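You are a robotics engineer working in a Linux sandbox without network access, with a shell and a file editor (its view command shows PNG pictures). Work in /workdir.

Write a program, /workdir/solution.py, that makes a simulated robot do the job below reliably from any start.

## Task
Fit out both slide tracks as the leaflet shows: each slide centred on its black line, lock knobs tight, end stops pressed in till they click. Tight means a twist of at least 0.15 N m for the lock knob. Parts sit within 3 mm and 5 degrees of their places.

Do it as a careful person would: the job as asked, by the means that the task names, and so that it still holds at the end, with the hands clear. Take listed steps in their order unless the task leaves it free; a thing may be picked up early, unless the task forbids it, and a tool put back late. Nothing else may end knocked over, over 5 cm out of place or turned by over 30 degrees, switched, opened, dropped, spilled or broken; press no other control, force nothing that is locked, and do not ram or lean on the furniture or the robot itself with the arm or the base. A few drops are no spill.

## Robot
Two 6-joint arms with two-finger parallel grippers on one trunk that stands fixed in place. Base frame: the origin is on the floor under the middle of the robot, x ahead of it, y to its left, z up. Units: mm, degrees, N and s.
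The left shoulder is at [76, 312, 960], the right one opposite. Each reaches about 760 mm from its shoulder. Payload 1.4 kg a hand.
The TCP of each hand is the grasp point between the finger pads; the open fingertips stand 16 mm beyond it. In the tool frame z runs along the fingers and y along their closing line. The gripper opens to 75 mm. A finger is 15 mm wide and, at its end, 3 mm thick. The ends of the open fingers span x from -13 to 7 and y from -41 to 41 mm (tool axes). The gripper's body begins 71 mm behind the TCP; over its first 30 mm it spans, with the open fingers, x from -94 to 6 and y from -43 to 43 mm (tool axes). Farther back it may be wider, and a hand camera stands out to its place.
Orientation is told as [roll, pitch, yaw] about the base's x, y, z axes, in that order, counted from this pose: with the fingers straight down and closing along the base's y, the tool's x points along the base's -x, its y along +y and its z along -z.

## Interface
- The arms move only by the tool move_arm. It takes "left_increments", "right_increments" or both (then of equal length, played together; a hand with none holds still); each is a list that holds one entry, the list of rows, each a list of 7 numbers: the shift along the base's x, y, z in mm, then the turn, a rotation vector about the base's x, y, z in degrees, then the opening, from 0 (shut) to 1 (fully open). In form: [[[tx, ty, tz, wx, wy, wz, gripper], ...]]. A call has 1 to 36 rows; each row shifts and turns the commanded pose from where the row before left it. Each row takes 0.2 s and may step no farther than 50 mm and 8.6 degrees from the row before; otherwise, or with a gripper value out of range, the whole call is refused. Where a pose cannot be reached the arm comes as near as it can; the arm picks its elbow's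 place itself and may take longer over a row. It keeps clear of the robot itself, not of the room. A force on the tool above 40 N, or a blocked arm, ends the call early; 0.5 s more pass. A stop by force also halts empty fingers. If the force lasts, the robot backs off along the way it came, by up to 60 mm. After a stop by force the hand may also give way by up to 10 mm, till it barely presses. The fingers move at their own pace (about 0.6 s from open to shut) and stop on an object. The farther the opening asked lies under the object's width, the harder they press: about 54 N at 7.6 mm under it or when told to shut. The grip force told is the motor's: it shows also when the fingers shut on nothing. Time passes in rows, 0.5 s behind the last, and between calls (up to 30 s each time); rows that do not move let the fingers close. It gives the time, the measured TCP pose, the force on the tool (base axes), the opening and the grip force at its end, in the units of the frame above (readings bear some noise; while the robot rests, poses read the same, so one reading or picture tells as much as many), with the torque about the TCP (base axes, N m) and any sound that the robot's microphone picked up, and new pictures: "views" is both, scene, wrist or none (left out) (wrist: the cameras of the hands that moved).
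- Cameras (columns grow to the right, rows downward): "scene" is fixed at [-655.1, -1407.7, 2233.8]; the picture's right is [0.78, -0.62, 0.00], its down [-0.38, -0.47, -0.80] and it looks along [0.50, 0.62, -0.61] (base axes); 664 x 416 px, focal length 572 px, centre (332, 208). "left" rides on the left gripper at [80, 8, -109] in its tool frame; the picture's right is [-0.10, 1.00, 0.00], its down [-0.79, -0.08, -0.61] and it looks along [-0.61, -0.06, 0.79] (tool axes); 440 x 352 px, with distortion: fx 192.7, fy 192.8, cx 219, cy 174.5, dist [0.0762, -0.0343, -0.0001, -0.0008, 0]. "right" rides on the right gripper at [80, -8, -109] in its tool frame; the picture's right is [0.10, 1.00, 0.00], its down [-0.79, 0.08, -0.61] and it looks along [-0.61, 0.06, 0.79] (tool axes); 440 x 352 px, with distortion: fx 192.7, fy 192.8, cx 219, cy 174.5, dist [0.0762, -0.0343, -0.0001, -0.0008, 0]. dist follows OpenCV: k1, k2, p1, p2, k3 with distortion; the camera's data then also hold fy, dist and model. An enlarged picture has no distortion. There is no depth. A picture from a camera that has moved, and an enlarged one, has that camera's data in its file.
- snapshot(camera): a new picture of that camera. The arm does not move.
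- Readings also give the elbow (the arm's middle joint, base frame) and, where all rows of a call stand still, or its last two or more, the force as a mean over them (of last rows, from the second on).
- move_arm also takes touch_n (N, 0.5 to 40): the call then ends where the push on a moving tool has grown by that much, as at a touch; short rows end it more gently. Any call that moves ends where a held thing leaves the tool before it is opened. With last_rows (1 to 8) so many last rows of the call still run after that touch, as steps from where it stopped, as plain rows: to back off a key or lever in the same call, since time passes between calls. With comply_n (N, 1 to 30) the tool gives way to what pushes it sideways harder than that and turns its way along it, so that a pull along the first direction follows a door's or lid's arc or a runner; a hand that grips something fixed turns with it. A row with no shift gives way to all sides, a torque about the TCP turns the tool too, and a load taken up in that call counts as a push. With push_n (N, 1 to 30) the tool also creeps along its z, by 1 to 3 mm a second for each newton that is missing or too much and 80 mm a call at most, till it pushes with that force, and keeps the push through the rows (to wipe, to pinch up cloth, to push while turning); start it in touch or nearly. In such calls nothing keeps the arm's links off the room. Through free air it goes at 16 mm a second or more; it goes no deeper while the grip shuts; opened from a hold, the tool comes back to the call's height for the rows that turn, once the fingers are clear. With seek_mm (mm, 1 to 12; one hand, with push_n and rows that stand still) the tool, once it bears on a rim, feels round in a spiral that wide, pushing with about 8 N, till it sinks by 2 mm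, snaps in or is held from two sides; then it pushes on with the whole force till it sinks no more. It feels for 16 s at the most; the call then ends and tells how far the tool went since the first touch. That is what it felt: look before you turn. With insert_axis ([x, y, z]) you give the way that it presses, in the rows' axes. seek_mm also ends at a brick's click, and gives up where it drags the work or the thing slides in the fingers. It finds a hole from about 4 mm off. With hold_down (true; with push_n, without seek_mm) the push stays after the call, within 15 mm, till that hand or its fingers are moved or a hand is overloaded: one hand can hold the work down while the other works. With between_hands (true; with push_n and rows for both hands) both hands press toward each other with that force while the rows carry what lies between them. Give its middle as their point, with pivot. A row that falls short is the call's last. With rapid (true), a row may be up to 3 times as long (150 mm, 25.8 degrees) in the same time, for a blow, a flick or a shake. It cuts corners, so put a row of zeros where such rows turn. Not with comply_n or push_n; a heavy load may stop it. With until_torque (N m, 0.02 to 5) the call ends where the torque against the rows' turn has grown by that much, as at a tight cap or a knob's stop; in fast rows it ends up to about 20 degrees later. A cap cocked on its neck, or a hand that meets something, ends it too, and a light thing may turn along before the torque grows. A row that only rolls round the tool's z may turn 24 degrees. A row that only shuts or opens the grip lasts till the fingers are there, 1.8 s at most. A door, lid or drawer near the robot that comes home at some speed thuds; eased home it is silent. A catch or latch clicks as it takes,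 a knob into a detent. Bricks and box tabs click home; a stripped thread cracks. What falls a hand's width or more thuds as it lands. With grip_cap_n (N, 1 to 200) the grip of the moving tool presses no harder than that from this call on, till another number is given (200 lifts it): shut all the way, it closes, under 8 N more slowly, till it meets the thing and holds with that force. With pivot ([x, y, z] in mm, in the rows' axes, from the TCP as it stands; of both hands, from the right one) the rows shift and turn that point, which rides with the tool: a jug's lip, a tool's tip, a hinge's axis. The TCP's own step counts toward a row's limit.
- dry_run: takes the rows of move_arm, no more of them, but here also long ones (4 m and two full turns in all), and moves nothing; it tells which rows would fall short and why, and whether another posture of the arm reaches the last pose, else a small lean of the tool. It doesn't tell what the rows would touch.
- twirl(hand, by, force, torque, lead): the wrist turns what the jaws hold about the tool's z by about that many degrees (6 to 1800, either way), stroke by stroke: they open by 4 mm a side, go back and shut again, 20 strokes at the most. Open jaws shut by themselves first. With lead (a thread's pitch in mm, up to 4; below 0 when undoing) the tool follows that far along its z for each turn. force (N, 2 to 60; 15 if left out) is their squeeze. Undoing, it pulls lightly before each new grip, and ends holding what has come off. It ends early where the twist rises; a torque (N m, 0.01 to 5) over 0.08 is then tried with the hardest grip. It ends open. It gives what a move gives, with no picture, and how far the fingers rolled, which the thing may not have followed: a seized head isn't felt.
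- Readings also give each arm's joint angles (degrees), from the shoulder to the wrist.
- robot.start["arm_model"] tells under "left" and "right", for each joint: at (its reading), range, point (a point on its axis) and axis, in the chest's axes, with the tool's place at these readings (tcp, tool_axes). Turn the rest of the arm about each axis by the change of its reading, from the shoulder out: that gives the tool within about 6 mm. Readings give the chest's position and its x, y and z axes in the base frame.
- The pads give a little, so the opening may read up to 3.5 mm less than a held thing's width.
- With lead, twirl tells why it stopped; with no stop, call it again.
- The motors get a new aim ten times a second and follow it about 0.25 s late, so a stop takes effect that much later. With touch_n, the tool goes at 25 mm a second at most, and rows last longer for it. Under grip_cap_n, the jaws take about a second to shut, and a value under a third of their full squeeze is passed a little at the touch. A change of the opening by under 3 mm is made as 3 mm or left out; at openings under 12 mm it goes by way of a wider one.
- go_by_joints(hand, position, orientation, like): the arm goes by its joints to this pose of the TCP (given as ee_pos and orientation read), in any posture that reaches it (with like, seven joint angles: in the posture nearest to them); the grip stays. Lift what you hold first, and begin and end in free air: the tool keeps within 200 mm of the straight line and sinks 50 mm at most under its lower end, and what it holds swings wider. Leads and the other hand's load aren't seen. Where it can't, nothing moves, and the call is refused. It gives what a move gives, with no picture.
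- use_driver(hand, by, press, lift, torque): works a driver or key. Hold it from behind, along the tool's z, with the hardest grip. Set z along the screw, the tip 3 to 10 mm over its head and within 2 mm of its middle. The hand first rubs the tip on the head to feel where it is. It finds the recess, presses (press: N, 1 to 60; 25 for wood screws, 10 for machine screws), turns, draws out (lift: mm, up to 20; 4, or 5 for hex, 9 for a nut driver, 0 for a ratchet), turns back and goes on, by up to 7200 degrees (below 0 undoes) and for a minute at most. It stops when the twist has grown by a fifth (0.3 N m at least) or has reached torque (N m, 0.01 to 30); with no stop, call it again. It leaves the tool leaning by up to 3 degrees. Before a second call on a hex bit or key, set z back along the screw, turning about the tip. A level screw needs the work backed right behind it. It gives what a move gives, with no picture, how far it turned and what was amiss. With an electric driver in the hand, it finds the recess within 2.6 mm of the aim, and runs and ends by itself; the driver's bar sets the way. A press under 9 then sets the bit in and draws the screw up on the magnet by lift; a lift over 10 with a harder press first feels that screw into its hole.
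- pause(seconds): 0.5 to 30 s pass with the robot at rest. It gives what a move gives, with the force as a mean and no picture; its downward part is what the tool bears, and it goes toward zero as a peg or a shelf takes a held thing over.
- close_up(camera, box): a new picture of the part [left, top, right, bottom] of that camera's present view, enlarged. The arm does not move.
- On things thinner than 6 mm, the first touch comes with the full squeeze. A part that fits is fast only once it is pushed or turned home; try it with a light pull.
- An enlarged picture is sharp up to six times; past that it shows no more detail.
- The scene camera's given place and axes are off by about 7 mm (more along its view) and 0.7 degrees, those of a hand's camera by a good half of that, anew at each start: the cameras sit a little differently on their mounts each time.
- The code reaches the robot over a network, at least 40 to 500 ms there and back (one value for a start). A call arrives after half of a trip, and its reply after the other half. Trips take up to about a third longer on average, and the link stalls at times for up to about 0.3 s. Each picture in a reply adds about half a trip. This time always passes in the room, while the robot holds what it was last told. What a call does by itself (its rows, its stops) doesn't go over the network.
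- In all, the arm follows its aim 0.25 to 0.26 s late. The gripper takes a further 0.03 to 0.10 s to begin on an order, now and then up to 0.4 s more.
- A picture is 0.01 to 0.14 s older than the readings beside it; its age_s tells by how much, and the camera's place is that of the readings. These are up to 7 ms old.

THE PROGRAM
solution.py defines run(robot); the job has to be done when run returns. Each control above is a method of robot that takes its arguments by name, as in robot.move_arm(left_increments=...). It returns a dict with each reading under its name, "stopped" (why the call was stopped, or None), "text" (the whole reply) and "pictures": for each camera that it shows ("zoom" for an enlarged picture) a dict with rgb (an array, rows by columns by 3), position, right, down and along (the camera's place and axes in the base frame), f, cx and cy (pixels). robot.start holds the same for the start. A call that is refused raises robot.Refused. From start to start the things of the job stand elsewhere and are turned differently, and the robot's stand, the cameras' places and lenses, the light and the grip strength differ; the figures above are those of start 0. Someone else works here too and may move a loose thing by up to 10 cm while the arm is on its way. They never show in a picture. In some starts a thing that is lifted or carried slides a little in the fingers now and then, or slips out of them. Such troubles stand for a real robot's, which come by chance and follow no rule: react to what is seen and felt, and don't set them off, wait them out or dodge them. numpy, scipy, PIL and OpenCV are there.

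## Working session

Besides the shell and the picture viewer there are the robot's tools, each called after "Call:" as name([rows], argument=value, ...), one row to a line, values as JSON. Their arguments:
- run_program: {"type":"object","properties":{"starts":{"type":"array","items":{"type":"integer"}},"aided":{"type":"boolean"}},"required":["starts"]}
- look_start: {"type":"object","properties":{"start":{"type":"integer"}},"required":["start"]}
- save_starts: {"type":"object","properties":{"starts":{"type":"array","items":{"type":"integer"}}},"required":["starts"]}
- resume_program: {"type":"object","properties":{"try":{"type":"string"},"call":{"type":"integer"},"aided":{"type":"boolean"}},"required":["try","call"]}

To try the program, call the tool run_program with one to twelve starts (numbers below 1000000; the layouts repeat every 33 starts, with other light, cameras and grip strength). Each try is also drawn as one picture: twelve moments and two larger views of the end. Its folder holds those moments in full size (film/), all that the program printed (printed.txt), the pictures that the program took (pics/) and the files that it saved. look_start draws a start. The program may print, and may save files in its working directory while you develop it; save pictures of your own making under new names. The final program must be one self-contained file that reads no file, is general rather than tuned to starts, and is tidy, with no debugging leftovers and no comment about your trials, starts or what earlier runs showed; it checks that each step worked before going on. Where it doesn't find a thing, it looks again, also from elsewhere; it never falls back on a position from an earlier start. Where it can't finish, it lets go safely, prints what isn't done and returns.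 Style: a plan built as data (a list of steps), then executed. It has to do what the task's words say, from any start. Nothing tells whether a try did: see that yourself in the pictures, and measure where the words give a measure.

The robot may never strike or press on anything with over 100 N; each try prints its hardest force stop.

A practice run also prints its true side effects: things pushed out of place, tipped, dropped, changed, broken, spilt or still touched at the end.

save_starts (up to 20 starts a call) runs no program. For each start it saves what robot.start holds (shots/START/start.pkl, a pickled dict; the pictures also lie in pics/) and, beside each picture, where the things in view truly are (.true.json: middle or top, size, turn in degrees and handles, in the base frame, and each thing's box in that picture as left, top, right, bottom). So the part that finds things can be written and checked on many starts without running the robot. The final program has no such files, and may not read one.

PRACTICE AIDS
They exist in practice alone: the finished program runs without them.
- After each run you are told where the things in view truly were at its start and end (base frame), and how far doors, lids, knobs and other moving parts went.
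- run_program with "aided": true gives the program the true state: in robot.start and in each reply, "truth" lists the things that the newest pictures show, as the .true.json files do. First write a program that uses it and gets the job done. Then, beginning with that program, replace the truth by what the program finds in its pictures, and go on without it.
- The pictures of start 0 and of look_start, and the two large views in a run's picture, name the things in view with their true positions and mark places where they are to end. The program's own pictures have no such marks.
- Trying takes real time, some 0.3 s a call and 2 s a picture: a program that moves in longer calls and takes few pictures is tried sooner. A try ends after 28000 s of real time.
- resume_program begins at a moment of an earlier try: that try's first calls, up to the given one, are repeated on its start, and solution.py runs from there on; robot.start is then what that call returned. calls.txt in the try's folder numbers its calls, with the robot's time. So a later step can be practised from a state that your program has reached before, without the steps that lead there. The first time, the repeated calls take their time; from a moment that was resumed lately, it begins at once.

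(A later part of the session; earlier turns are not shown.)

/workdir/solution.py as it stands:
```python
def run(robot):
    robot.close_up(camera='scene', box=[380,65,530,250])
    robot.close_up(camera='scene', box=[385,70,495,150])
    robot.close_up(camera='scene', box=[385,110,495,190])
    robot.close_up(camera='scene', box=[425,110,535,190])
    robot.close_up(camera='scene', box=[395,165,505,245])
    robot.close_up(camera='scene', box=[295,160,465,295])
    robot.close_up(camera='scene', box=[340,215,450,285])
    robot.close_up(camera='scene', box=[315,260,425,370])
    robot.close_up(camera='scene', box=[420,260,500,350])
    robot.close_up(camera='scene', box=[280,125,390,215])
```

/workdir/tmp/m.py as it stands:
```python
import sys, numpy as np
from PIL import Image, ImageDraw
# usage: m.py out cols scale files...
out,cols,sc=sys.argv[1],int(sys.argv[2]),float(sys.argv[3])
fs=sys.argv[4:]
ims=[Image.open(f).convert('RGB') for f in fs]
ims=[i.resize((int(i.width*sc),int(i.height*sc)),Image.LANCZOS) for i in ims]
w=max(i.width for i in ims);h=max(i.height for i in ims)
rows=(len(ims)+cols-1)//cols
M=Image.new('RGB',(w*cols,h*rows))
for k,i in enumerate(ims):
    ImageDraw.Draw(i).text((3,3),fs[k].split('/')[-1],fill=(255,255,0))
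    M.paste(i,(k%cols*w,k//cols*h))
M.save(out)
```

View /workdir/tmp/a.png

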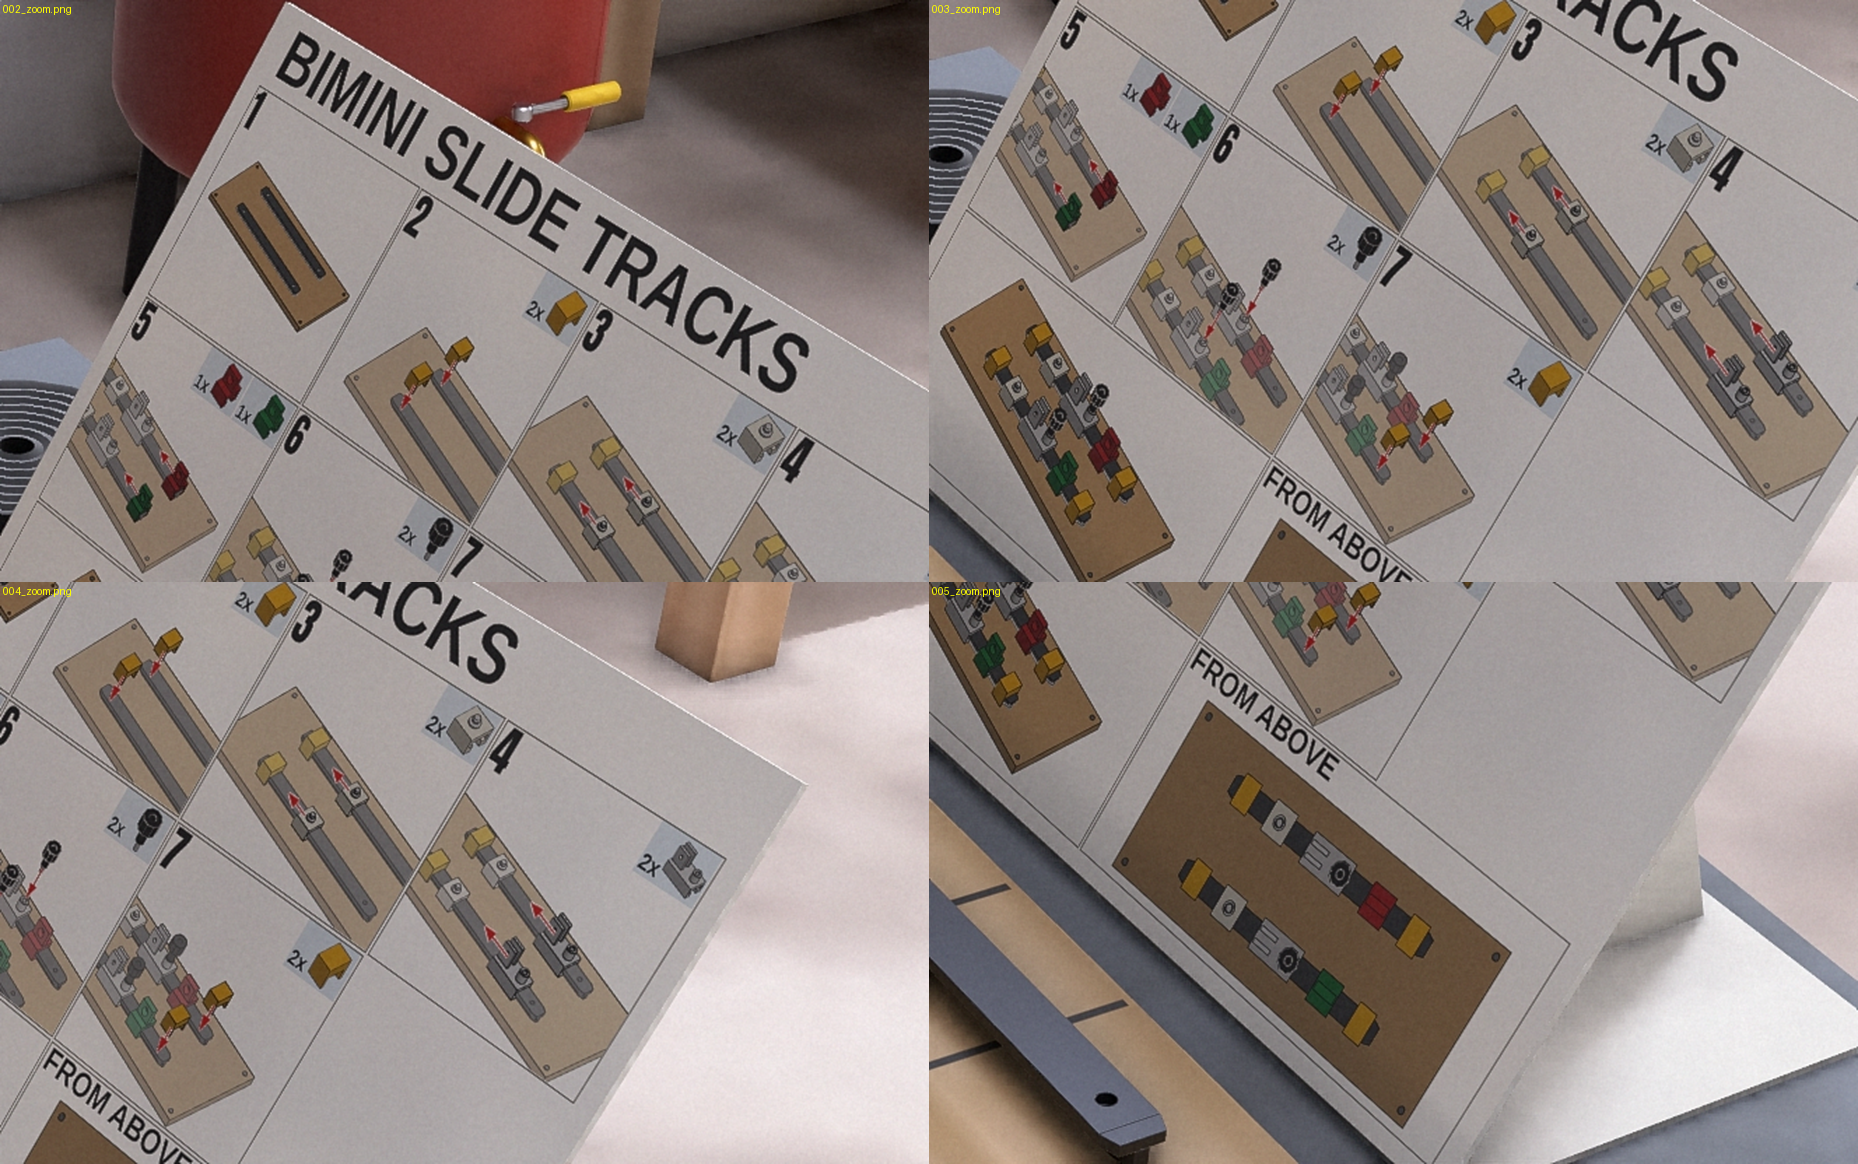

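View /workdir/tmp/b.png

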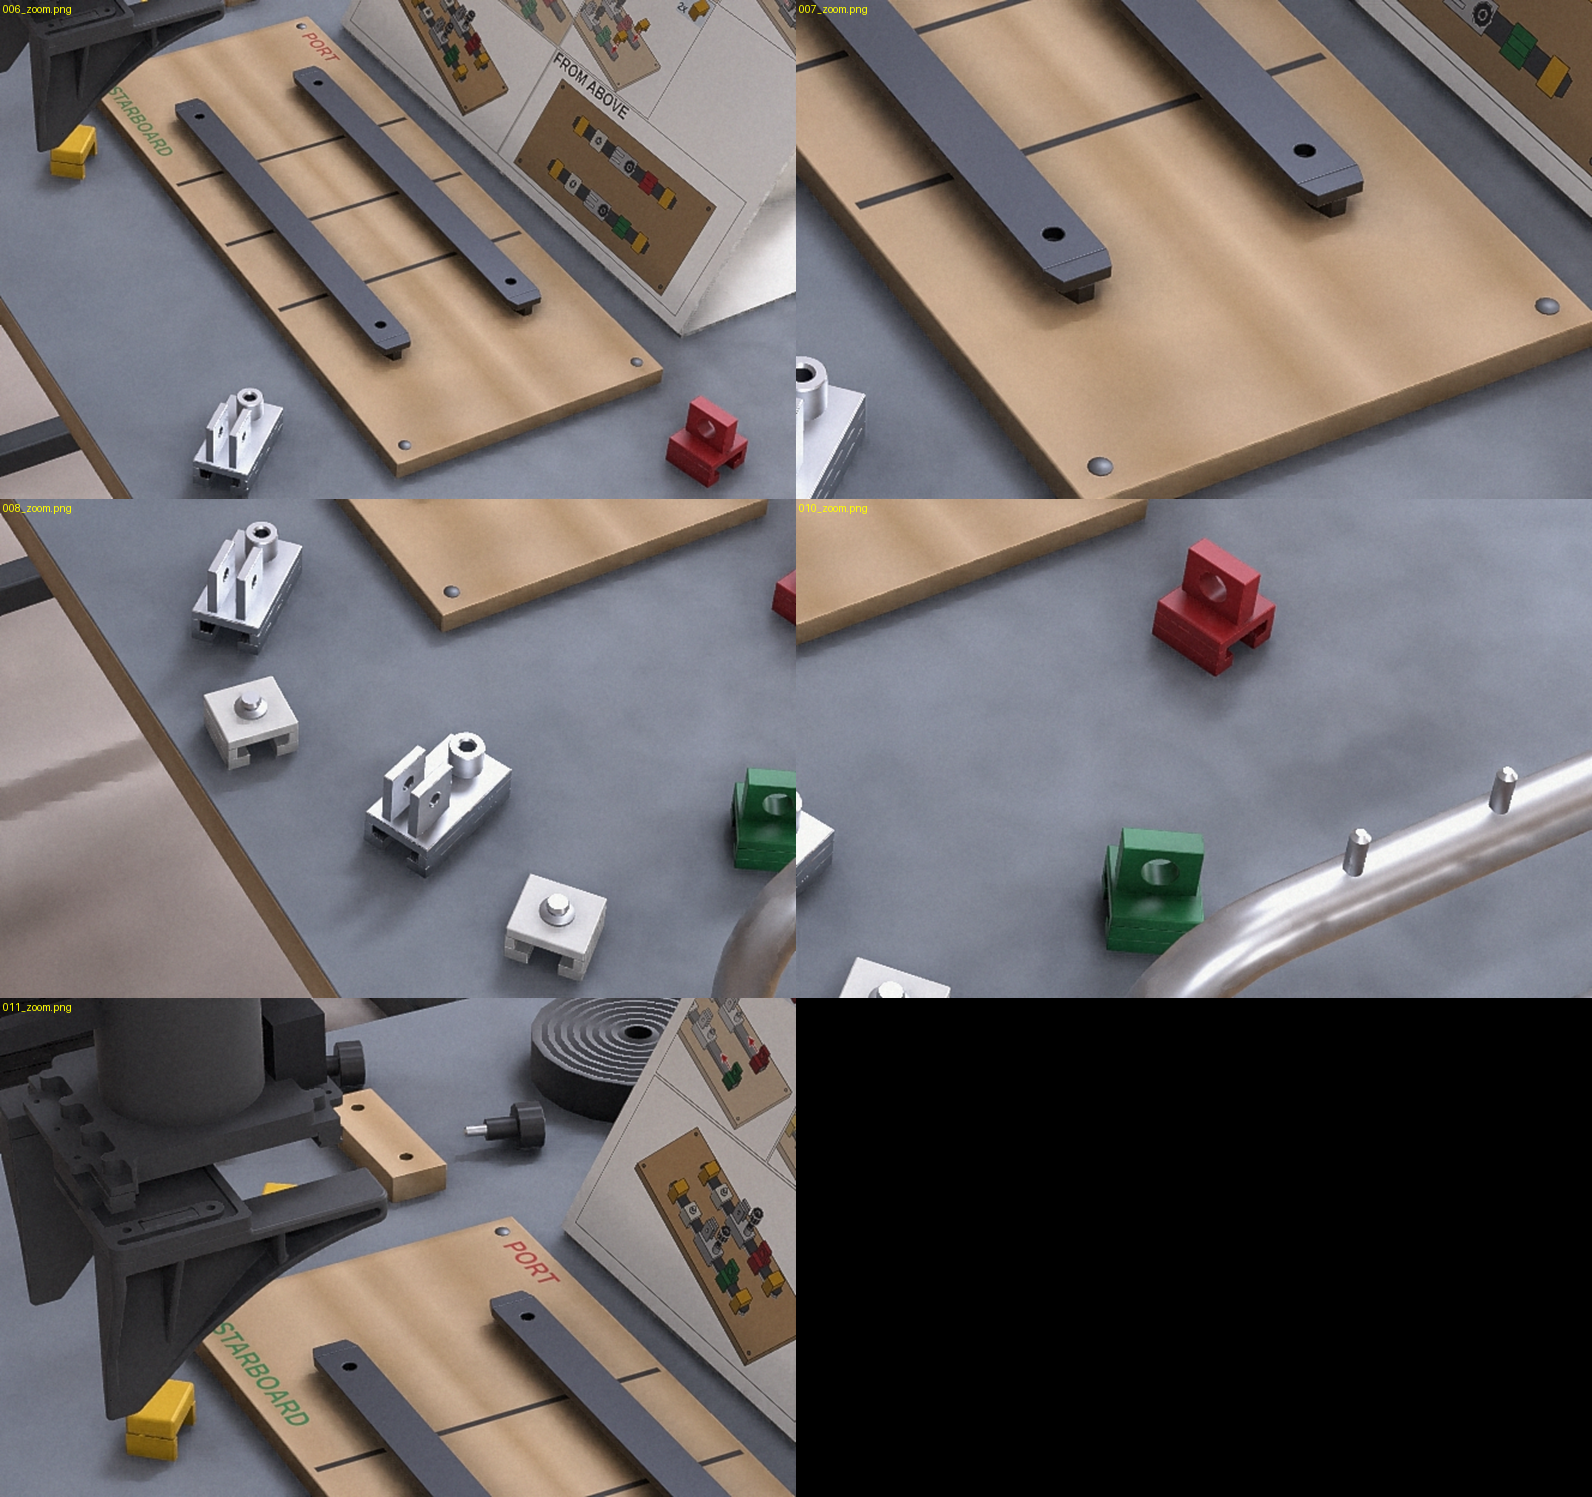

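View /workdir/runs/003_start1/film.png

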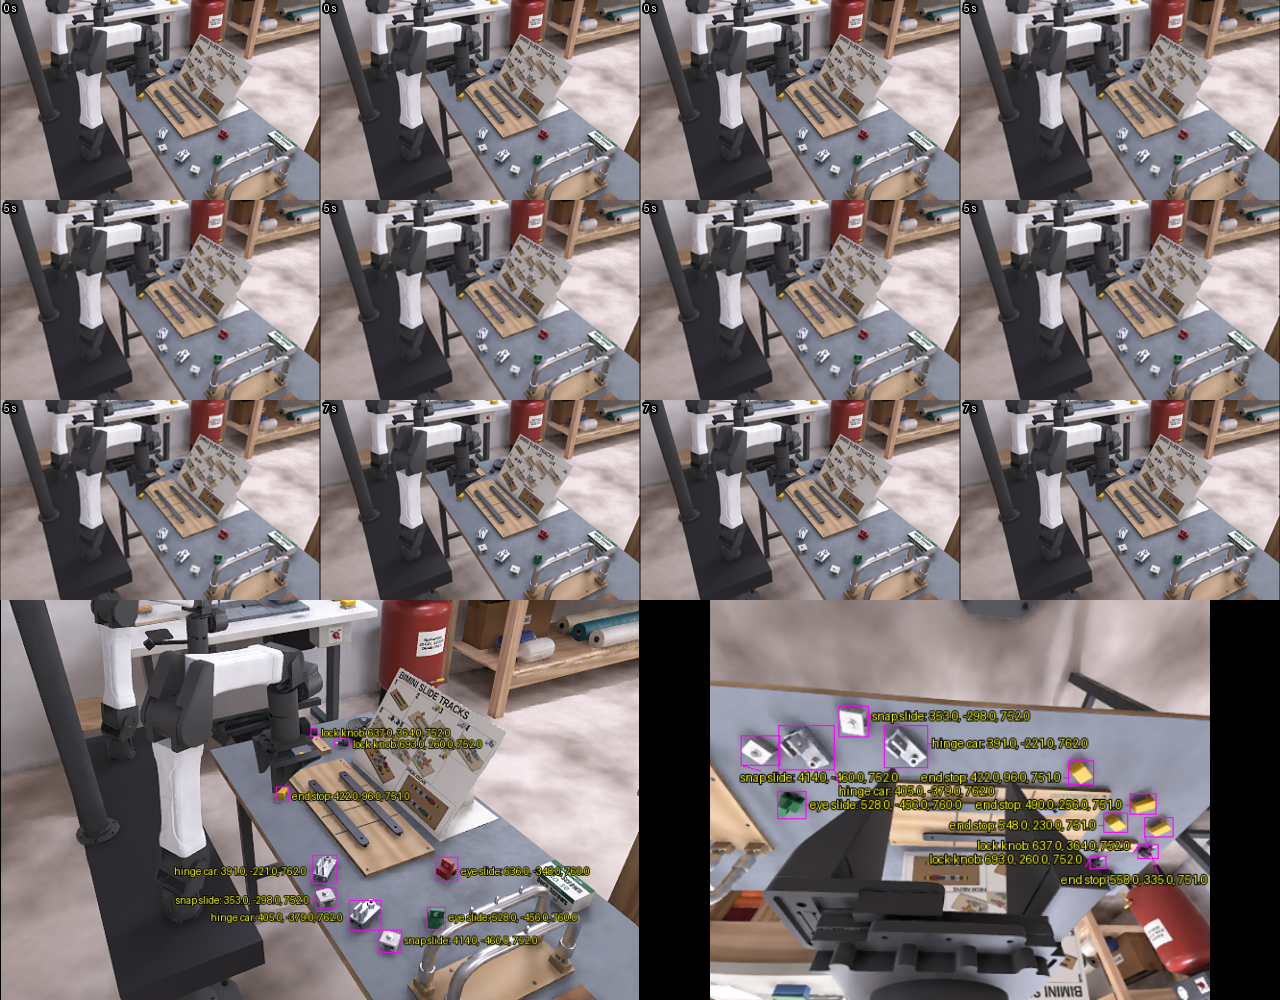

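```bash
cd /workdir; cat > tmp/dist.py <<'E'
import json,glob,collections,numpy as np
D=collections.defaultdict(list)
for s in range(20):
    seen={}
    for f in glob.glob(f'shots/{s}/pics/*.true.json'):
        for t in json.load(open(f))['things']:
            seen[(t['name'],tuple(t['centre']))]=t
    for (n,c),t in seen.items(): D[n].append((s,)+c+(t['yaw'],t['tilt']))
    print(s,' | '.join(f"{n[:5]} {c[0]:.0f},{c[1]:.0f},{t['yaw']:.0f}"+(f" z{c[2]:.0f} t{t['tilt']}" if n=='lock knob' else '') for (n,c),t in sorted(seen.items()) if n in('lock knob','hinge car')))
for n,v in D.items():
    a=np.array(v); print(n,len(a),a[:,1:].min(0),a[:,1:].max(0))
E
python3 tmp/dist.py; python3 -c "import cv2,scipy,numpy;print(cv2.__version__,scipy.__version__,numpy.__version__)"; python3 -c "import matplotlib" ; python3 -c "import mujoco"; which gcc g++
```

```text
0 hinge 418,-440,-78 | hinge 564,-432,-169 | lock  672,268,6 z752 t90 | lock  695,384,18 z752 t90
1 hinge 391,-221,42 | hinge 405,-379,22 | lock  637,364,74 z752 t90 | lock  693,260,75 z752 t90
2 hinge 388,-203,-4 | hinge 501,-208,19 | lock  522,538,65 z752 t90 | lock  647,374,-172 z753 t90
3 hinge 345,-252,153 | hinge 573,-366,33 | lock  519,142,117 z752 t90 | lock  658,296,-10 z752 t90
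4 hinge 339,-272,-174 | hinge 618,-546,-138 | lock  466,205,-147 z752 t90 | lock  619,100,-101 z750 t69
5 hinge 288,-253,15 | hinge 318,-496,175 | lock  490,131,55 z752 t90 | lock  567,198,-43 z752 t90
6 hinge 340,-346,-172 | hinge 352,-225,40 | lock  582,269,116 z752 t90 | lock  624,377,-15 z752 t90
7 hinge 352,105,15 | hinge 451,-195,-41 | lock  660,529,108 z752 t90 | lock  681,332,-23 z752 t90
8 hinge 343,-221,-149 | hinge 359,-562,45 | lock  578,300,32 z752 t90 | lock  731,146,43 z752 t90
9 hinge 332,89,-67 | hinge 599,-186,-105 | lock  467,378,94 z752 t90 | lock  537,515,138 z752 t90
10 hinge 357,120,-85 | hinge 414,-223,47 | lock  463,514,-146 z752 t90 | lock  545,409,-174 z752 t90
11 hinge 380,-330,-121 | hinge 471,-276,67 | lock  420,281,72 z752 t90 | lock  663,247,-7 z752 t90
12 hinge 370,-474,126 | hinge 573,-433,137 | lock  500,242,-4 z753 t90 | lock  607,370,13 z752 t90
13 hinge 332,-221,-123 | hinge 386,-349,165 | lock  466,367,-152 z752 t90 | lock  566,309,84 z752 t90
14 hinge 604,-240,-172 | hinge 633,-324,-48 | lock  578,466,-49 z752 t90 | lock  599,391,132 z752 t90
15 hinge 268,-365,-179 | hinge 478,-401,-67 | lock  523,254,165 z752 t90 | lock  591,399,101 z752 t90
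16 hinge 296,-498,97 | hinge 370,-189,95 | lock  543,147,-49 z752 t90 | lock  553,268,-119 z749 t71
17 hinge 435,-366,165 | hinge 480,-444,43 | lock  504,420,-3 z752 t90 | lock  602,268,145 z752 t90
18 hinge 335,-213,-102 | hinge 596,-441,7 | lock  477,316,-147 z752 t90 | lock  640,196,23 z752 t90
19 hinge 213,-335,-80 | hinge 478,-612,77 | lock  515,202,42 z752 t90 | lock  663,29,65 z752 t90
snap slide 40 [ 212. -660.  752. -165.    0.] [665. 129. 752. 176.   0.]
hinge car 40 [ 213. -612.  762. -179.    0.] [633. 120. 762. 175.   0.]
eye slide 40 [ 284. -555.  760. -162.    0.] [ 738. -188.  760.  173.    0.]
lock knob 40 [ 420.   29.  749. -174.   69.] [731. 538. 753. 165.  90.]
end stop 79 [ 262.   87.  751. -173.    0.] [658. 528. 751. 179.   0.]
hood bow 19 [ 390. -729.  836.    0.    0.] [ 540. -429.  836.    0.    0.]
thumb nut 8 [ 278. -850.  750.  -90.    0.] [ 378. -650.  750.  -90.    0.]
teak pad 8 [ 440. -770.  750.  -90.    0.] [ 540. -570.  750.  -90.    0.]
slide track leaflet 8 [ 631. -243.  873.  -95.    0.] [735.  28. 873. -87.   0.]
webbing roll 1 [700. 350. 753. 180.   0.] [700. 350. 753. 180.   0.]
4.12.0 1.16.1 2.3.5Traceback (most recent call last):
  File "<string>", line 1, in <module>
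    import matplotlib
ModuleNotFoundError: No module named 'matplotlib'
which: no gcc in (/usr/local/sbin:/usr/local/bin:/usr/sbin:/usr/bin:/sbin:/bin)
which: no g++ in (/usr/local/sbin:/usr/local/bin:/usr/sbin:/usr/bin:/sbin:/bin)
```

```bash
cd /workdir; cat > tmp/top.py <<'E'
import pickle, numpy as np, cv2
from PIL import Image
ims=[]
for s in range(20):
    d=pickle.load(open(f'shots/{s}/start.pkl','rb'))
    p=d['pictures']['scene']
    k=2.8
    xs=np.arange(850,100,-k); ys=np.arange(650,-750,-k)
    X,Y=np.meshgrid(xs,ys,indexing='ij')
    P=np.stack([X,Y,np.full_like(X,750)],-1)-p['position']
    z=P@p['along']; u=P@p['right']/z*p['f']+p['cx']; v=P@p['down']/z*p['f']+p['cy']
    im=cv2.remap(p['rgb'],u.astype('f4'),v.astype('f4'),cv2.INTER_CUBIC)
    for y in(300,-300):
        cv2.circle(im,(int((650-y)/k),int((850-60)/k)),int(500/k),(255,0,0),1)
    cv2.putText(im,str(s),(5,20),0,0.7,(255,255,0),2)
    ims.append(im)
m=np.vstack([np.hstack(ims[i*4:i*4+4]) for i in range(5)])
Image.fromarray(m).save('tmp/a.png')
E
python3 tmp/top.py
```

```text
(no output)
```

View /workdir/tmp/a.png

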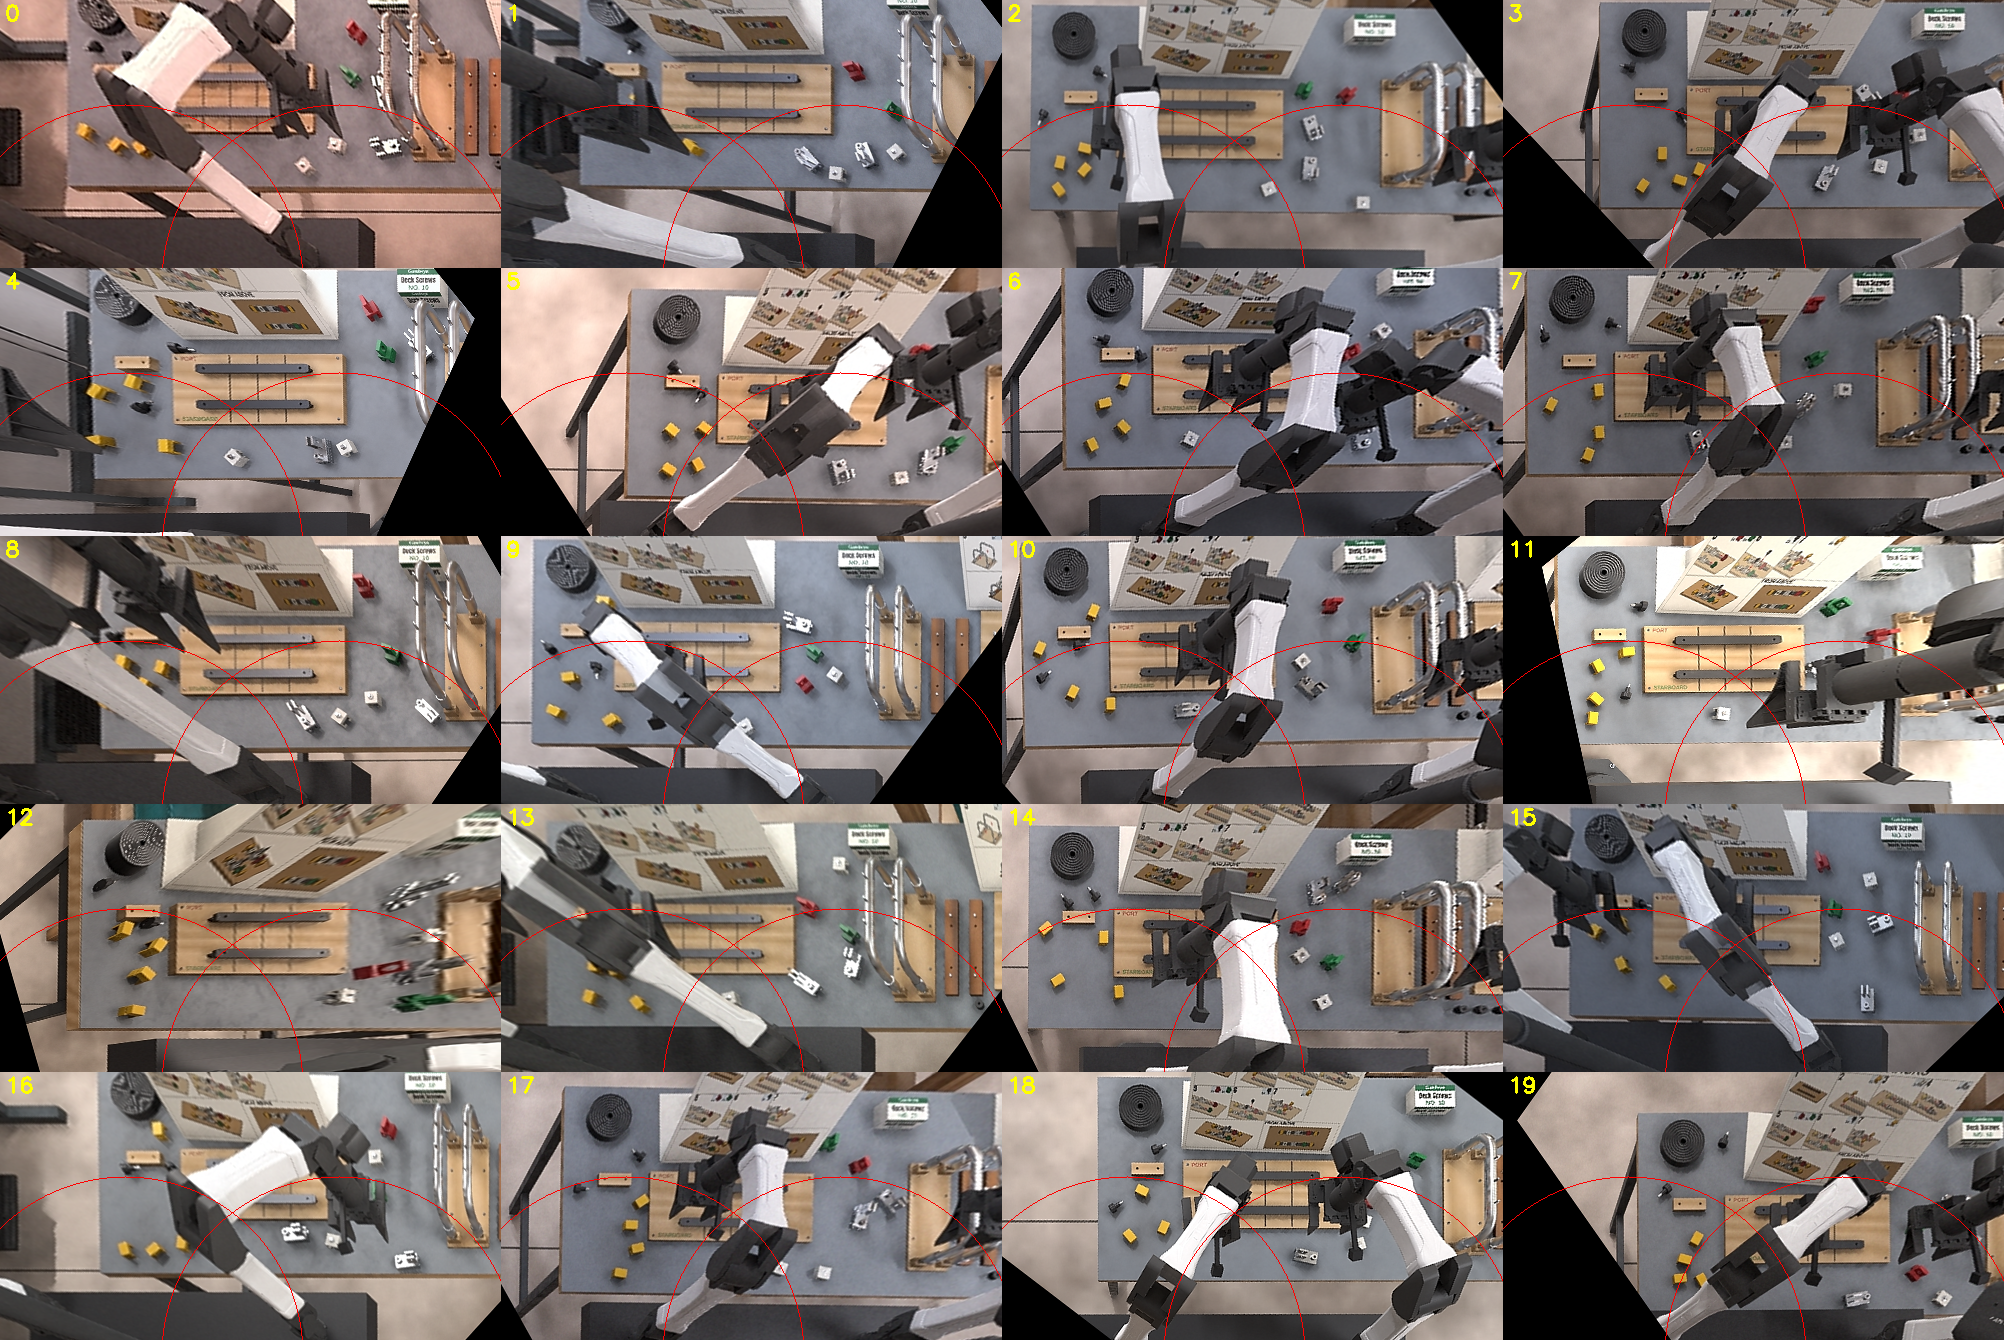

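```bash
cd /workdir; mkdir -p src exp
cat > src/geom.py <<'E'
import math

import cv2
import numpy as np
from scipy.spatial.transform import Rotation

X, Y, Z = np.eye(3)
TOOL_DOWN = np.diag([-1.0, 1.0, -1.0])


def unit(v):
    return np.asarray(v, float) / np.linalg.norm(v)


def rot(vector_deg):
    return cv2.Rodrigues(np.radians(np.asarray(vector_deg, float)))[0]


def rotvec(matrix):
    return Rotation.from_matrix(matrix[:3, :3]).as_rotvec(degrees=True)


def pose(position=(0, 0, 0), rotation=None):
    result = np.eye(4)
    result[:3, 3] = position
    if rotation is not None:
        result[:3, :3] = rotation
    return result


def inv(frame):
    return pose(-frame[:3, :3].T @ frame[:3, 3], frame[:3, :3].T)


def apply(frame, points):
    return np.asarray(points, float) @ frame[:3, :3].T + frame[:3, 3]


ARM_BASE = {"left": np.array([60.0, 300.0, 960.0]), "right": np.array([60.0, -300.0, 960.0])}
SHOULDER_OUT, UPPER_ARM, FOREARM, ELBOW_BEND, WRIST = 20.0, 264.0, 252.2, 13.76, 73.4
WRIST_IN_TOOL = np.array([-44.4, 0.0, -166.7])
JOINT_LOW = np.array([-148.0, -88.0, 2.0, -88.0, -88.0, -118.0])
JOINT_HIGH = np.array([148.0, 118.0, 175.0, 88.0, 88.0, 118.0])


def link_frames(hand, q):
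    """Frames behind each of the six joints, then the tool's."""
    f1 = pose(ARM_BASE[hand], rot(Z * q[0]))
    f2 = f1 @ pose(X * SHOULDER_OUT, rot(Y * q[1]))
    f3 = f2 @ pose(Z * UPPER_ARM, rot(Y * (q[2] - ELBOW_BEND)))
    f4 = f3 @ pose(Z * FOREARM, rot(Y * (q[3] + ELBOW_BEND)))
    f5 = f4 @ pose(Z * WRIST, rot(X * q[4]))
    f6 = f5 @ pose(rotation=rot(Z * q[5]))
    return [f1, f2, f3, f4, f5, f6, f6 @ pose(-WRIST_IN_TOOL)]


def joints_for(hand, tool):
    """Joint angles that give this tool pose, or None beyond the arm's length."""
    w = apply(tool, WRIST_IN_TOOL) - ARM_BASE[hand]
    q1 = math.degrees(math.atan2(w[1], w[0]))
    local = rot(Z * -q1) @ tool[:3, :3]
    pitch = math.atan2(local[0, 2], local[2, 2]) % (2 * math.pi)
    q5 = -math.degrees(math.asin(np.clip(local[1, 2], -1, 1)))
    q6 = math.degrees(math.atan2(local[1, 0], local[1, 1]))
    out = math.hypot(w[0], w[1]) - SHOULDER_OUT - WRIST * math.sin(pitch)
    up = w[2] - WRIST * math.cos(pitch)
    cosine = (out ** 2 + up ** 2 - UPPER_ARM ** 2 - FOREARM ** 2) / (2 * UPPER_ARM * FOREARM)
    if abs(cosine) > 1:
        return None
    bend = math.acos(cosine)
    q2 = math.degrees(math.atan2(out, up) - math.atan2(FOREARM * math.sin(bend), UPPER_ARM + FOREARM * cosine))
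    q3 = math.degrees(bend) + ELBOW_BEND
    return np.array([q1, q2, q3, math.degrees(pitch) - q2 - q3, q5, q6])


def read_pose(reply, hand):
    turn = Rotation.from_euler("xyz", reply[hand + "_orientation"], degrees=True).as_matrix()
    return pose(reply[hand + "_ee_pos"], turn @ TOOL_DOWN)


def read_joints(reply, hand):
    a = reply[hand + "_joint angles"]
    side = 1.0 if hand == "right" else -1.0
    return np.array([side * a[0], a[1], a[3], a[4], side * (a[5] - 90.0), side * a[6]])
E
cat > tmp/t.py <<'E'
import sys; sys.path.insert(0,'src')
from geom import *
import pickle
np.set_printoptions(precision=2,suppress=True,linewidth=200)
for s in range(8):
    d=pickle.load(open(f'shots/{s}/start.pkl','rb'))
    for h in('left','right'):
        T=read_pose(d,h);q=read_joints(d,h)
        F=link_frames(h,q)[-1]
        p=d['pictures'][h]
        C=inv(T)@pose(p['position'],np.array([p['right'],p['down'],p['along']]).T)
        print(h,joints_for(h,T)-q,(inv(T)@F)[:3,3],rotvec(inv(T)@F),C[:3,3],rotvec(C))
E
python3 tmp/t.py
```

```text
left [-0.14  0.06 -0.03  0.   -0.04 -0.14] [ 0.48  0.41 -0.08] [ 0.02 -0.05 -0.  ] [  79.76    8.71 -108.48] [-28.51 -31.32  91.86]
right [ 0.01 -0.03  0.01 -0.06 -0.05  0.01] [ 0.3  -0.09  0.01] [0.01 0.1  0.  ] [  79.9    -8.18 -109.94] [-30.63 -27.67  81.21]
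left [-0.12  0.08 -0.03 -0.05 -0.06 -0.12] [ 0.51  0.2  -0.25] [ 0.05 -0.03  0.  ] [  79.71    7.42 -108.67] [-28.39 -31.37  91.86]
right [-0.08 -0.03  0.1  -0.1  -0.04 -0.08] [ 0.14  0.29 -0.28] [ 0.05  0.01 -0.  ] [  79.91   -7.4  -110.37] [-30.49 -27.71  81.19]
left [ 0.01  0.14 -0.12 -0.06  0.03  0.01] [ 0.81 -0.09 -0.28] [-0.03  0.05 -0.  ] [  79.62    6.9  -108.37] [-28.51 -31.24  91.71]
right [ 0.08  0.11 -0.01 -0.08 -0.05 -0.02] [ 0.56 -0.32 -0.5 ] [ 0.05 -0.01  0.1 ] [  80.55   -7.6  -110.4 ] [-30.56 -27.68  81.08]
left [ 0.04  0.12 -0.17  0.02 -0.    0.03] [0.67 0.17 0.01] [-0.02  0.03  0.  ] [  80.55    8.64 -108.9 ] [-28.3  -31.4   91.78]
right [-0.04  0.03 -0.07 -0.    0.05  0.06] [0.42 0.19 0.1 ] [-0.04  0.06 -0.1 ] [  79.82   -8.4  -110.12] [-30.43 -27.69  81.13]
left [ 0.    0.24 -0.23  0.03 -0.01  0.1 ] [ 0.86  0.3  -0.21] [ 0.03 -0.03 -0.1 ] [  80.84    6.98 -108.22] [-28.47 -31.37  91.68]
right [-0.08  0.05 -0.02 -0.02 -0.06 -0.07] [ 0.31  0.07 -0.13] [ 0.04 -0.04 -0.  ] [  80.21   -7.31 -110.08] [-30.58 -27.73  81.01]
left [ 0.05  0.05 -0.1  -0.01  0.02  0.06] [0.56 0.15 0.11] [-0.06  0.03 -0.  ] [  79.21    7.7  -108.66] [-28.43 -31.3   91.8 ]
right [-0.08  0.09 -0.03  0.01 -0.    0.02] [ 0.18  0.34 -0.32] [-0.02 -0.08 -0.1 ] [  80.33   -7.84 -109.89] [-30.62 -27.72  81.1 ]
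left [ 0.02  0.12 -0.06 -0.07 -0.05  0.02] [ 0.67 -0.1  -0.37] [0.05 0.02 0.  ] [  80.45    8.92 -108.56] [-28.58 -31.37  91.81]
right [-0.02  0.11 -0.1  -0.07 -0.05 -0.12] [ 0.5  -0.44 -0.21] [0.08 0.01 0.1 ] [  80.07   -8.22 -110.5 ] [-30.68 -27.74  81.19]
left [-0.01  0.16 -0.03 -0.03  0.01 -0.01] [ 0.26  0.06 -0.69] [-0.02 -0.1   0.  ] [  79.03    7.14 -108.63] [-28.56 -31.41  91.81]
right [-0.09  0.09 -0.1  -0.    0.06  0.01] [0.2  0.7  0.04] [-0.06 -0.   -0.1 ] [  80.67   -7.38 -110.13] [-30.72 -27.69  81.13]
```

```bash
cd /workdir; sed -i 's/WRIST_IN_TOOL = np.array(\[-44.4, 0.0, -166.7\])/WRIST_IN_TOOL = np.array([-44.0, 0.0, -166.9])/' src/geom.py
cat > exp/h.py <<'E'

import pickle, time, os
np.set_printoptions(precision=2,suppress=True,linewidth=200)
class H:
    def __init__(s,robot):
        s.r=robot; s.last=robot.start; s.cmd={h:read_pose(robot.start,h) for h in('left','right')}; s.g={'left':1.0,'right':1.0}; s.log=[]
    def rec(s,tag,rep):
        s.log.append((tag,dict(rep),{h:s.cmd[h].copy() for h in s.cmd}))
        if 'left_ee_pos' in rep: s.last=rep
        return rep
    def go(s,h,T,g=None,step=35,hold=0,tag='go',**kw):
        if g is not None: s.g[h]=g
        d=T[:3,3]-s.cmd[h][:3,3]; w=rotvec(T[:3,:3]@s.cmd[h][:3,:3].T)
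        n=max(1,math.ceil(np.linalg.norm(d)/step),math.ceil(np.linalg.norm(w)/7))
        rows=[[*map(float,d/n),*map(float,w/n),s.g[h]]]*n+[[0]*6+[s.g[h]]]*hold
        rep=s.r.move_arm(**{h+'_increments':[rows]},**kw)
        s.cmd[h]=T.copy(); s.rec(tag,rep)
        M=read_pose(rep,h); qc=joints_for(h,T)
        print(tag,h,'t',rep['time_s'],'err',M[:3,3]-T[:3,3],rotvec(M[:3,:3]@T[:3,:3].T),'q',read_joints(rep,h),'dq',None if qc is None else read_joints(rep,h)-qc,'F',rep[h+'_contact_force'],rep['stopped'])
        return rep
    def snap(s,c,tag='snap'): return s.rec(tag+':'+c,s.r.snapshot(camera=c))
    def zoom(s,c,box,tag='zoom'): return s.rec(tag+':'+c,s.r.close_up(camera=c,box=[float(b) for b in box]))
    def save(s): pickle.dump(s.log,open('log.pkl','wb'))
def tool(p,yaw=0,lean=0,side=0):
    return pose(p,rot(Z*yaw)@rot(Y*-lean)@rot(X*side)@TOOL_DOWN)
E
cat > exp/e1.py <<'E'

def run(robot):
    h=H(robot); t0=time.time()
    print(os.getcwd())
    h.go('left',tool([300,420,980]))
    r=h.go('right',tool([470,-100,930],0,0)); print(r['text']); print(r.keys())
    r=h.snap('right'); print(r['text']); print(r.keys())
    r=h.zoom('right',[0,0,440,352]); print(r['text']); print(r.keys(), {k:v for k,v in r['pictures']['zoom'].items() if k!='rgb'})
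    h.go('right',tool([470,-100,930],0,-15))
    h.zoom('right',[0,0,440,352])
    h.go('right',tool([470,-100,900],0,-25),g=0.5,hold=3)
    h.zoom('right',[0,0,440,352])
    h.zoom('right',[140,110,300,240])
    h.go('right',tool([470,-250,830],90,0),g=0.0,hold=3)
    h.zoom('right',[0,0,440,352])
    h.zoom('right',[140,80,300,210])
    h.go('right',tool([470,-230,820],0,25),g=1.0,hold=3)
    h.zoom('right',[0,0,440,352])
    h.zoom('right',[140,60,300,190])
    h.snap('scene')
    h.zoom('scene',[220,80,460,300])
    h.go('right',tool([470,-190,830],90,25),g=1.0,hold=3)
    h.zoom('right',[0,0,440,352])
    h.zoom('right',[160,30,280,130])
    h.zoom('scene',[220,80,460,300])
    T=tool([470,-230,830],0,20)
    h.go('right',T)
    for ax in range(3):
        for d in (1,1,1,2,3,-1,-1,-1,-2,-3,-3,3):
            T=T.copy(); T[ax,3]+=d
            h.go('right',T,tag=f'step{ax} {d}')
    h.save(); print('real',time.time()-t0)
E
cat src/geom.py exp/h.py exp/e1.py > solution.py
```

```text
(no output)
```

Call:
run_program(starts=[4], aided=true)

```text
start 4: the program ran to its end; ended at 66 s after 58 calls; force stops 0; side effects: none; picture: runs/004_start4/film.png
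truly, at the start (base frame, mm): snap slide middle [323.0, -35.0, 752.0], turned -44.0 degrees; hinge car middle [339.0, -272.0, 762.0], turned -174.0 degrees; eye slide middle [606.0, -450.0, 760.0], turned 168.0 degrees; snap slide middle [348.0, -336.0, 752.0], turned 28.0 degrees; hinge car middle [618.0, -546.0, 762.0], turned -138.0 degrees; eye slide middle [723.0, -411.0, 760.0], turned 26.0 degrees; lock knob middle [466.0, 205.0, 752.0], turned -147.0 degrees; lock knob middle [619.0, 100.0, 750.0], turned -101.0 degrees; end stop middle [353.0, 142.0, 751.0], turned -90.0 degrees; end stop middle [368.0, 326.0, 751.0], turned -170.0 degrees; end stop middle [525.0, 225.0, 751.0], turned -111.0 degrees; end stop middle [500.0, 321.0, 751.0], turned -123.0 degrees
truly, at the end (base frame, mm): snap slide middle [323.0, -35.0, 752.0], turned -44.0 degrees; hinge car middle [339.0, -272.0, 762.0], turned -174.0 degrees; eye slide middle [606.0, -450.0, 760.0], turned 168.0 degrees; snap slide middle [348.0, -336.0, 752.0], turned 28.0 degrees; hinge car middle [618.0, -546.0, 762.0], turned -138.0 degrees; eye slide middle [723.0, -411.0, 760.0], turned 26.0 degrees; lock knob middle [466.0, 205.0, 752.0], turned -147.0 degrees; lock knob middle [619.0, 100.0, 750.0], turned -101.0 degrees; end stop middle [353.0, 142.0, 751.0], turned -90.0 degrees; end stop middle [368.0, 326.0, 751.0], turned -170.0 degrees; end stop middle [525.0, 225.0, 751.0], turned -111.0 degrees; end stop middle [500.0, 321.0, 751.0], turned -123.0 degrees; slide track leaflet middle [747.0, -100.0, 873.0], turned -90.0 degrees; hood bow middle [490.0, -629.0, 836.0], turned 0.0 degrees
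[  0.06 -24.2   -0.04] q [ 12.8   7.6 134.3  -5.3   8.8   9.3] dq [  3.16 -22.41  32.75 -34.     5.52   0.23] F [-1.9, 0.0, -0.4] None
step1 3 right t 54.0 err [-29.2  -0.8  32.4] [  0.11 -24.2    0.15] q [ 13.    7.6 134.3  -5.3   8.9   9.4] dq [  2.93 -22.51  32.91 -34.08   5.47  -0.07] F [0.8, -0.5, -1.4] None
step2 1 right t 55.0 err [-29.2  -0.7  31.5] [  0.11 -24.2    0.15] q [ 13.    7.6 134.3  -5.3   8.9   9.4] dq [  2.93 -22.41  33.01 -34.28   5.47  -0.07] F [2.0, -0.1, -1.0] None
step2 1 right t 56.0 err [-29.8  -0.5  30.6] [  0.13 -24.     0.25] q [ 13.1   7.5 134.2  -5.1   8.9   9.4] dq [  3.03 -22.41  33.01 -34.28   5.47  -0.07] F [0.7, 0.3, -2.5] None
step2 1 right t 57.1 err [-30.1  -0.7  29.3] [  0.13 -23.9    0.25] q [ 13.1   7.6 134.2  -5.    8.9   9.4] dq [  3.03 -22.21  33.1  -34.38   5.47  -0.07] F [0.1, 0.4, -1.4] None
step2 2 right t 58.1 err [-31.7  -1.4  27.9] [  0.04 -23.6    0.2 ] q [ 13.    7.2 134.2  -4.4   8.8   9.4] dq [  2.93 -22.42  33.3  -34.17   5.37  -0.07] F [0.7, 0.2, -1.5] None
step2 3 right t 59.1 err [-32.4  -1.9  27.4] [  0.04 -23.6    0.2 ] q [ 13.    6.7 134.1  -3.6   8.8   9.3] dq [  2.93 -22.63  33.51 -33.96   5.37  -0.17] F [1.0, -0.6, -1.7] None
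step2 -1 right t 60.1 err [-32.3  -1.7  28.4] [  0.04 -23.6    0.2 ] q [ 13.    6.7 134.   -3.6   8.8   9.4] dq [  2.93 -22.72  33.3  -33.77   5.37  -0.07] F [0.4, -0.6, -2.1] None
step2 -1 right t 61.1 err [-32.3  -1.8  29.4] [  0.04 -23.6    0.2 ] q [ 13.    6.7 134.   -3.6   8.8   9.3] dq [  2.93 -22.82  33.2  -33.57   5.37  -0.17] F [-0.3, 0.0, -0.5] None
step2 -1 right t 62.1 err [-32.2  -1.8  30.4] [  0.04 -23.6    0.2 ] q [ 13.    6.7 134.   -3.6   8.8   9.3] dq [  2.93 -22.92  33.1  -33.37   5.37  -0.17] F [0.0, 0.4, -0.4] None
step2 -2 right t 63.2 err [-31.5  -1.8  33. ] [  0.02 -23.8    0.1 ] q [ 13.    6.7 134.   -3.8   8.8   9.3] dq [  2.93 -23.11  32.9  -33.18   5.37  -0.17] F [-0.7, -0.3, -1.2] None
step2 -3 right t 64.2 err [-28.8  -1.3  37.1] [  0.23 -24.6    0.06] q [ 13.    6.7 134.1  -4.8   8.8   9.3] dq [  2.93 -23.41  32.71 -33.58   5.37  -0.17] F [1.4, 0.0, 0.7] None
step2 -3 right t 65.2 err [-28.6  -0.7  38.5] [  0.26 -24.7    0.16] q [ 13.1   7.1 134.4  -5.5   8.9   9.4] dq [  3.03 -23.32  32.73 -33.7    5.47  -0.07] F [-0.1, -0.4, 2.0] None
step2 3 right t 66.2 err [-28.9  -1.   35.5] [  0.26 -24.7    0.16] q [ 13.    7.  134.4  -5.4   8.9   9.4] dq [  2.93 -23.11  33.01 -34.18   5.47  -0.07] F [-1.0, -0.1, -0.3] None
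real 44.27292060852051
```

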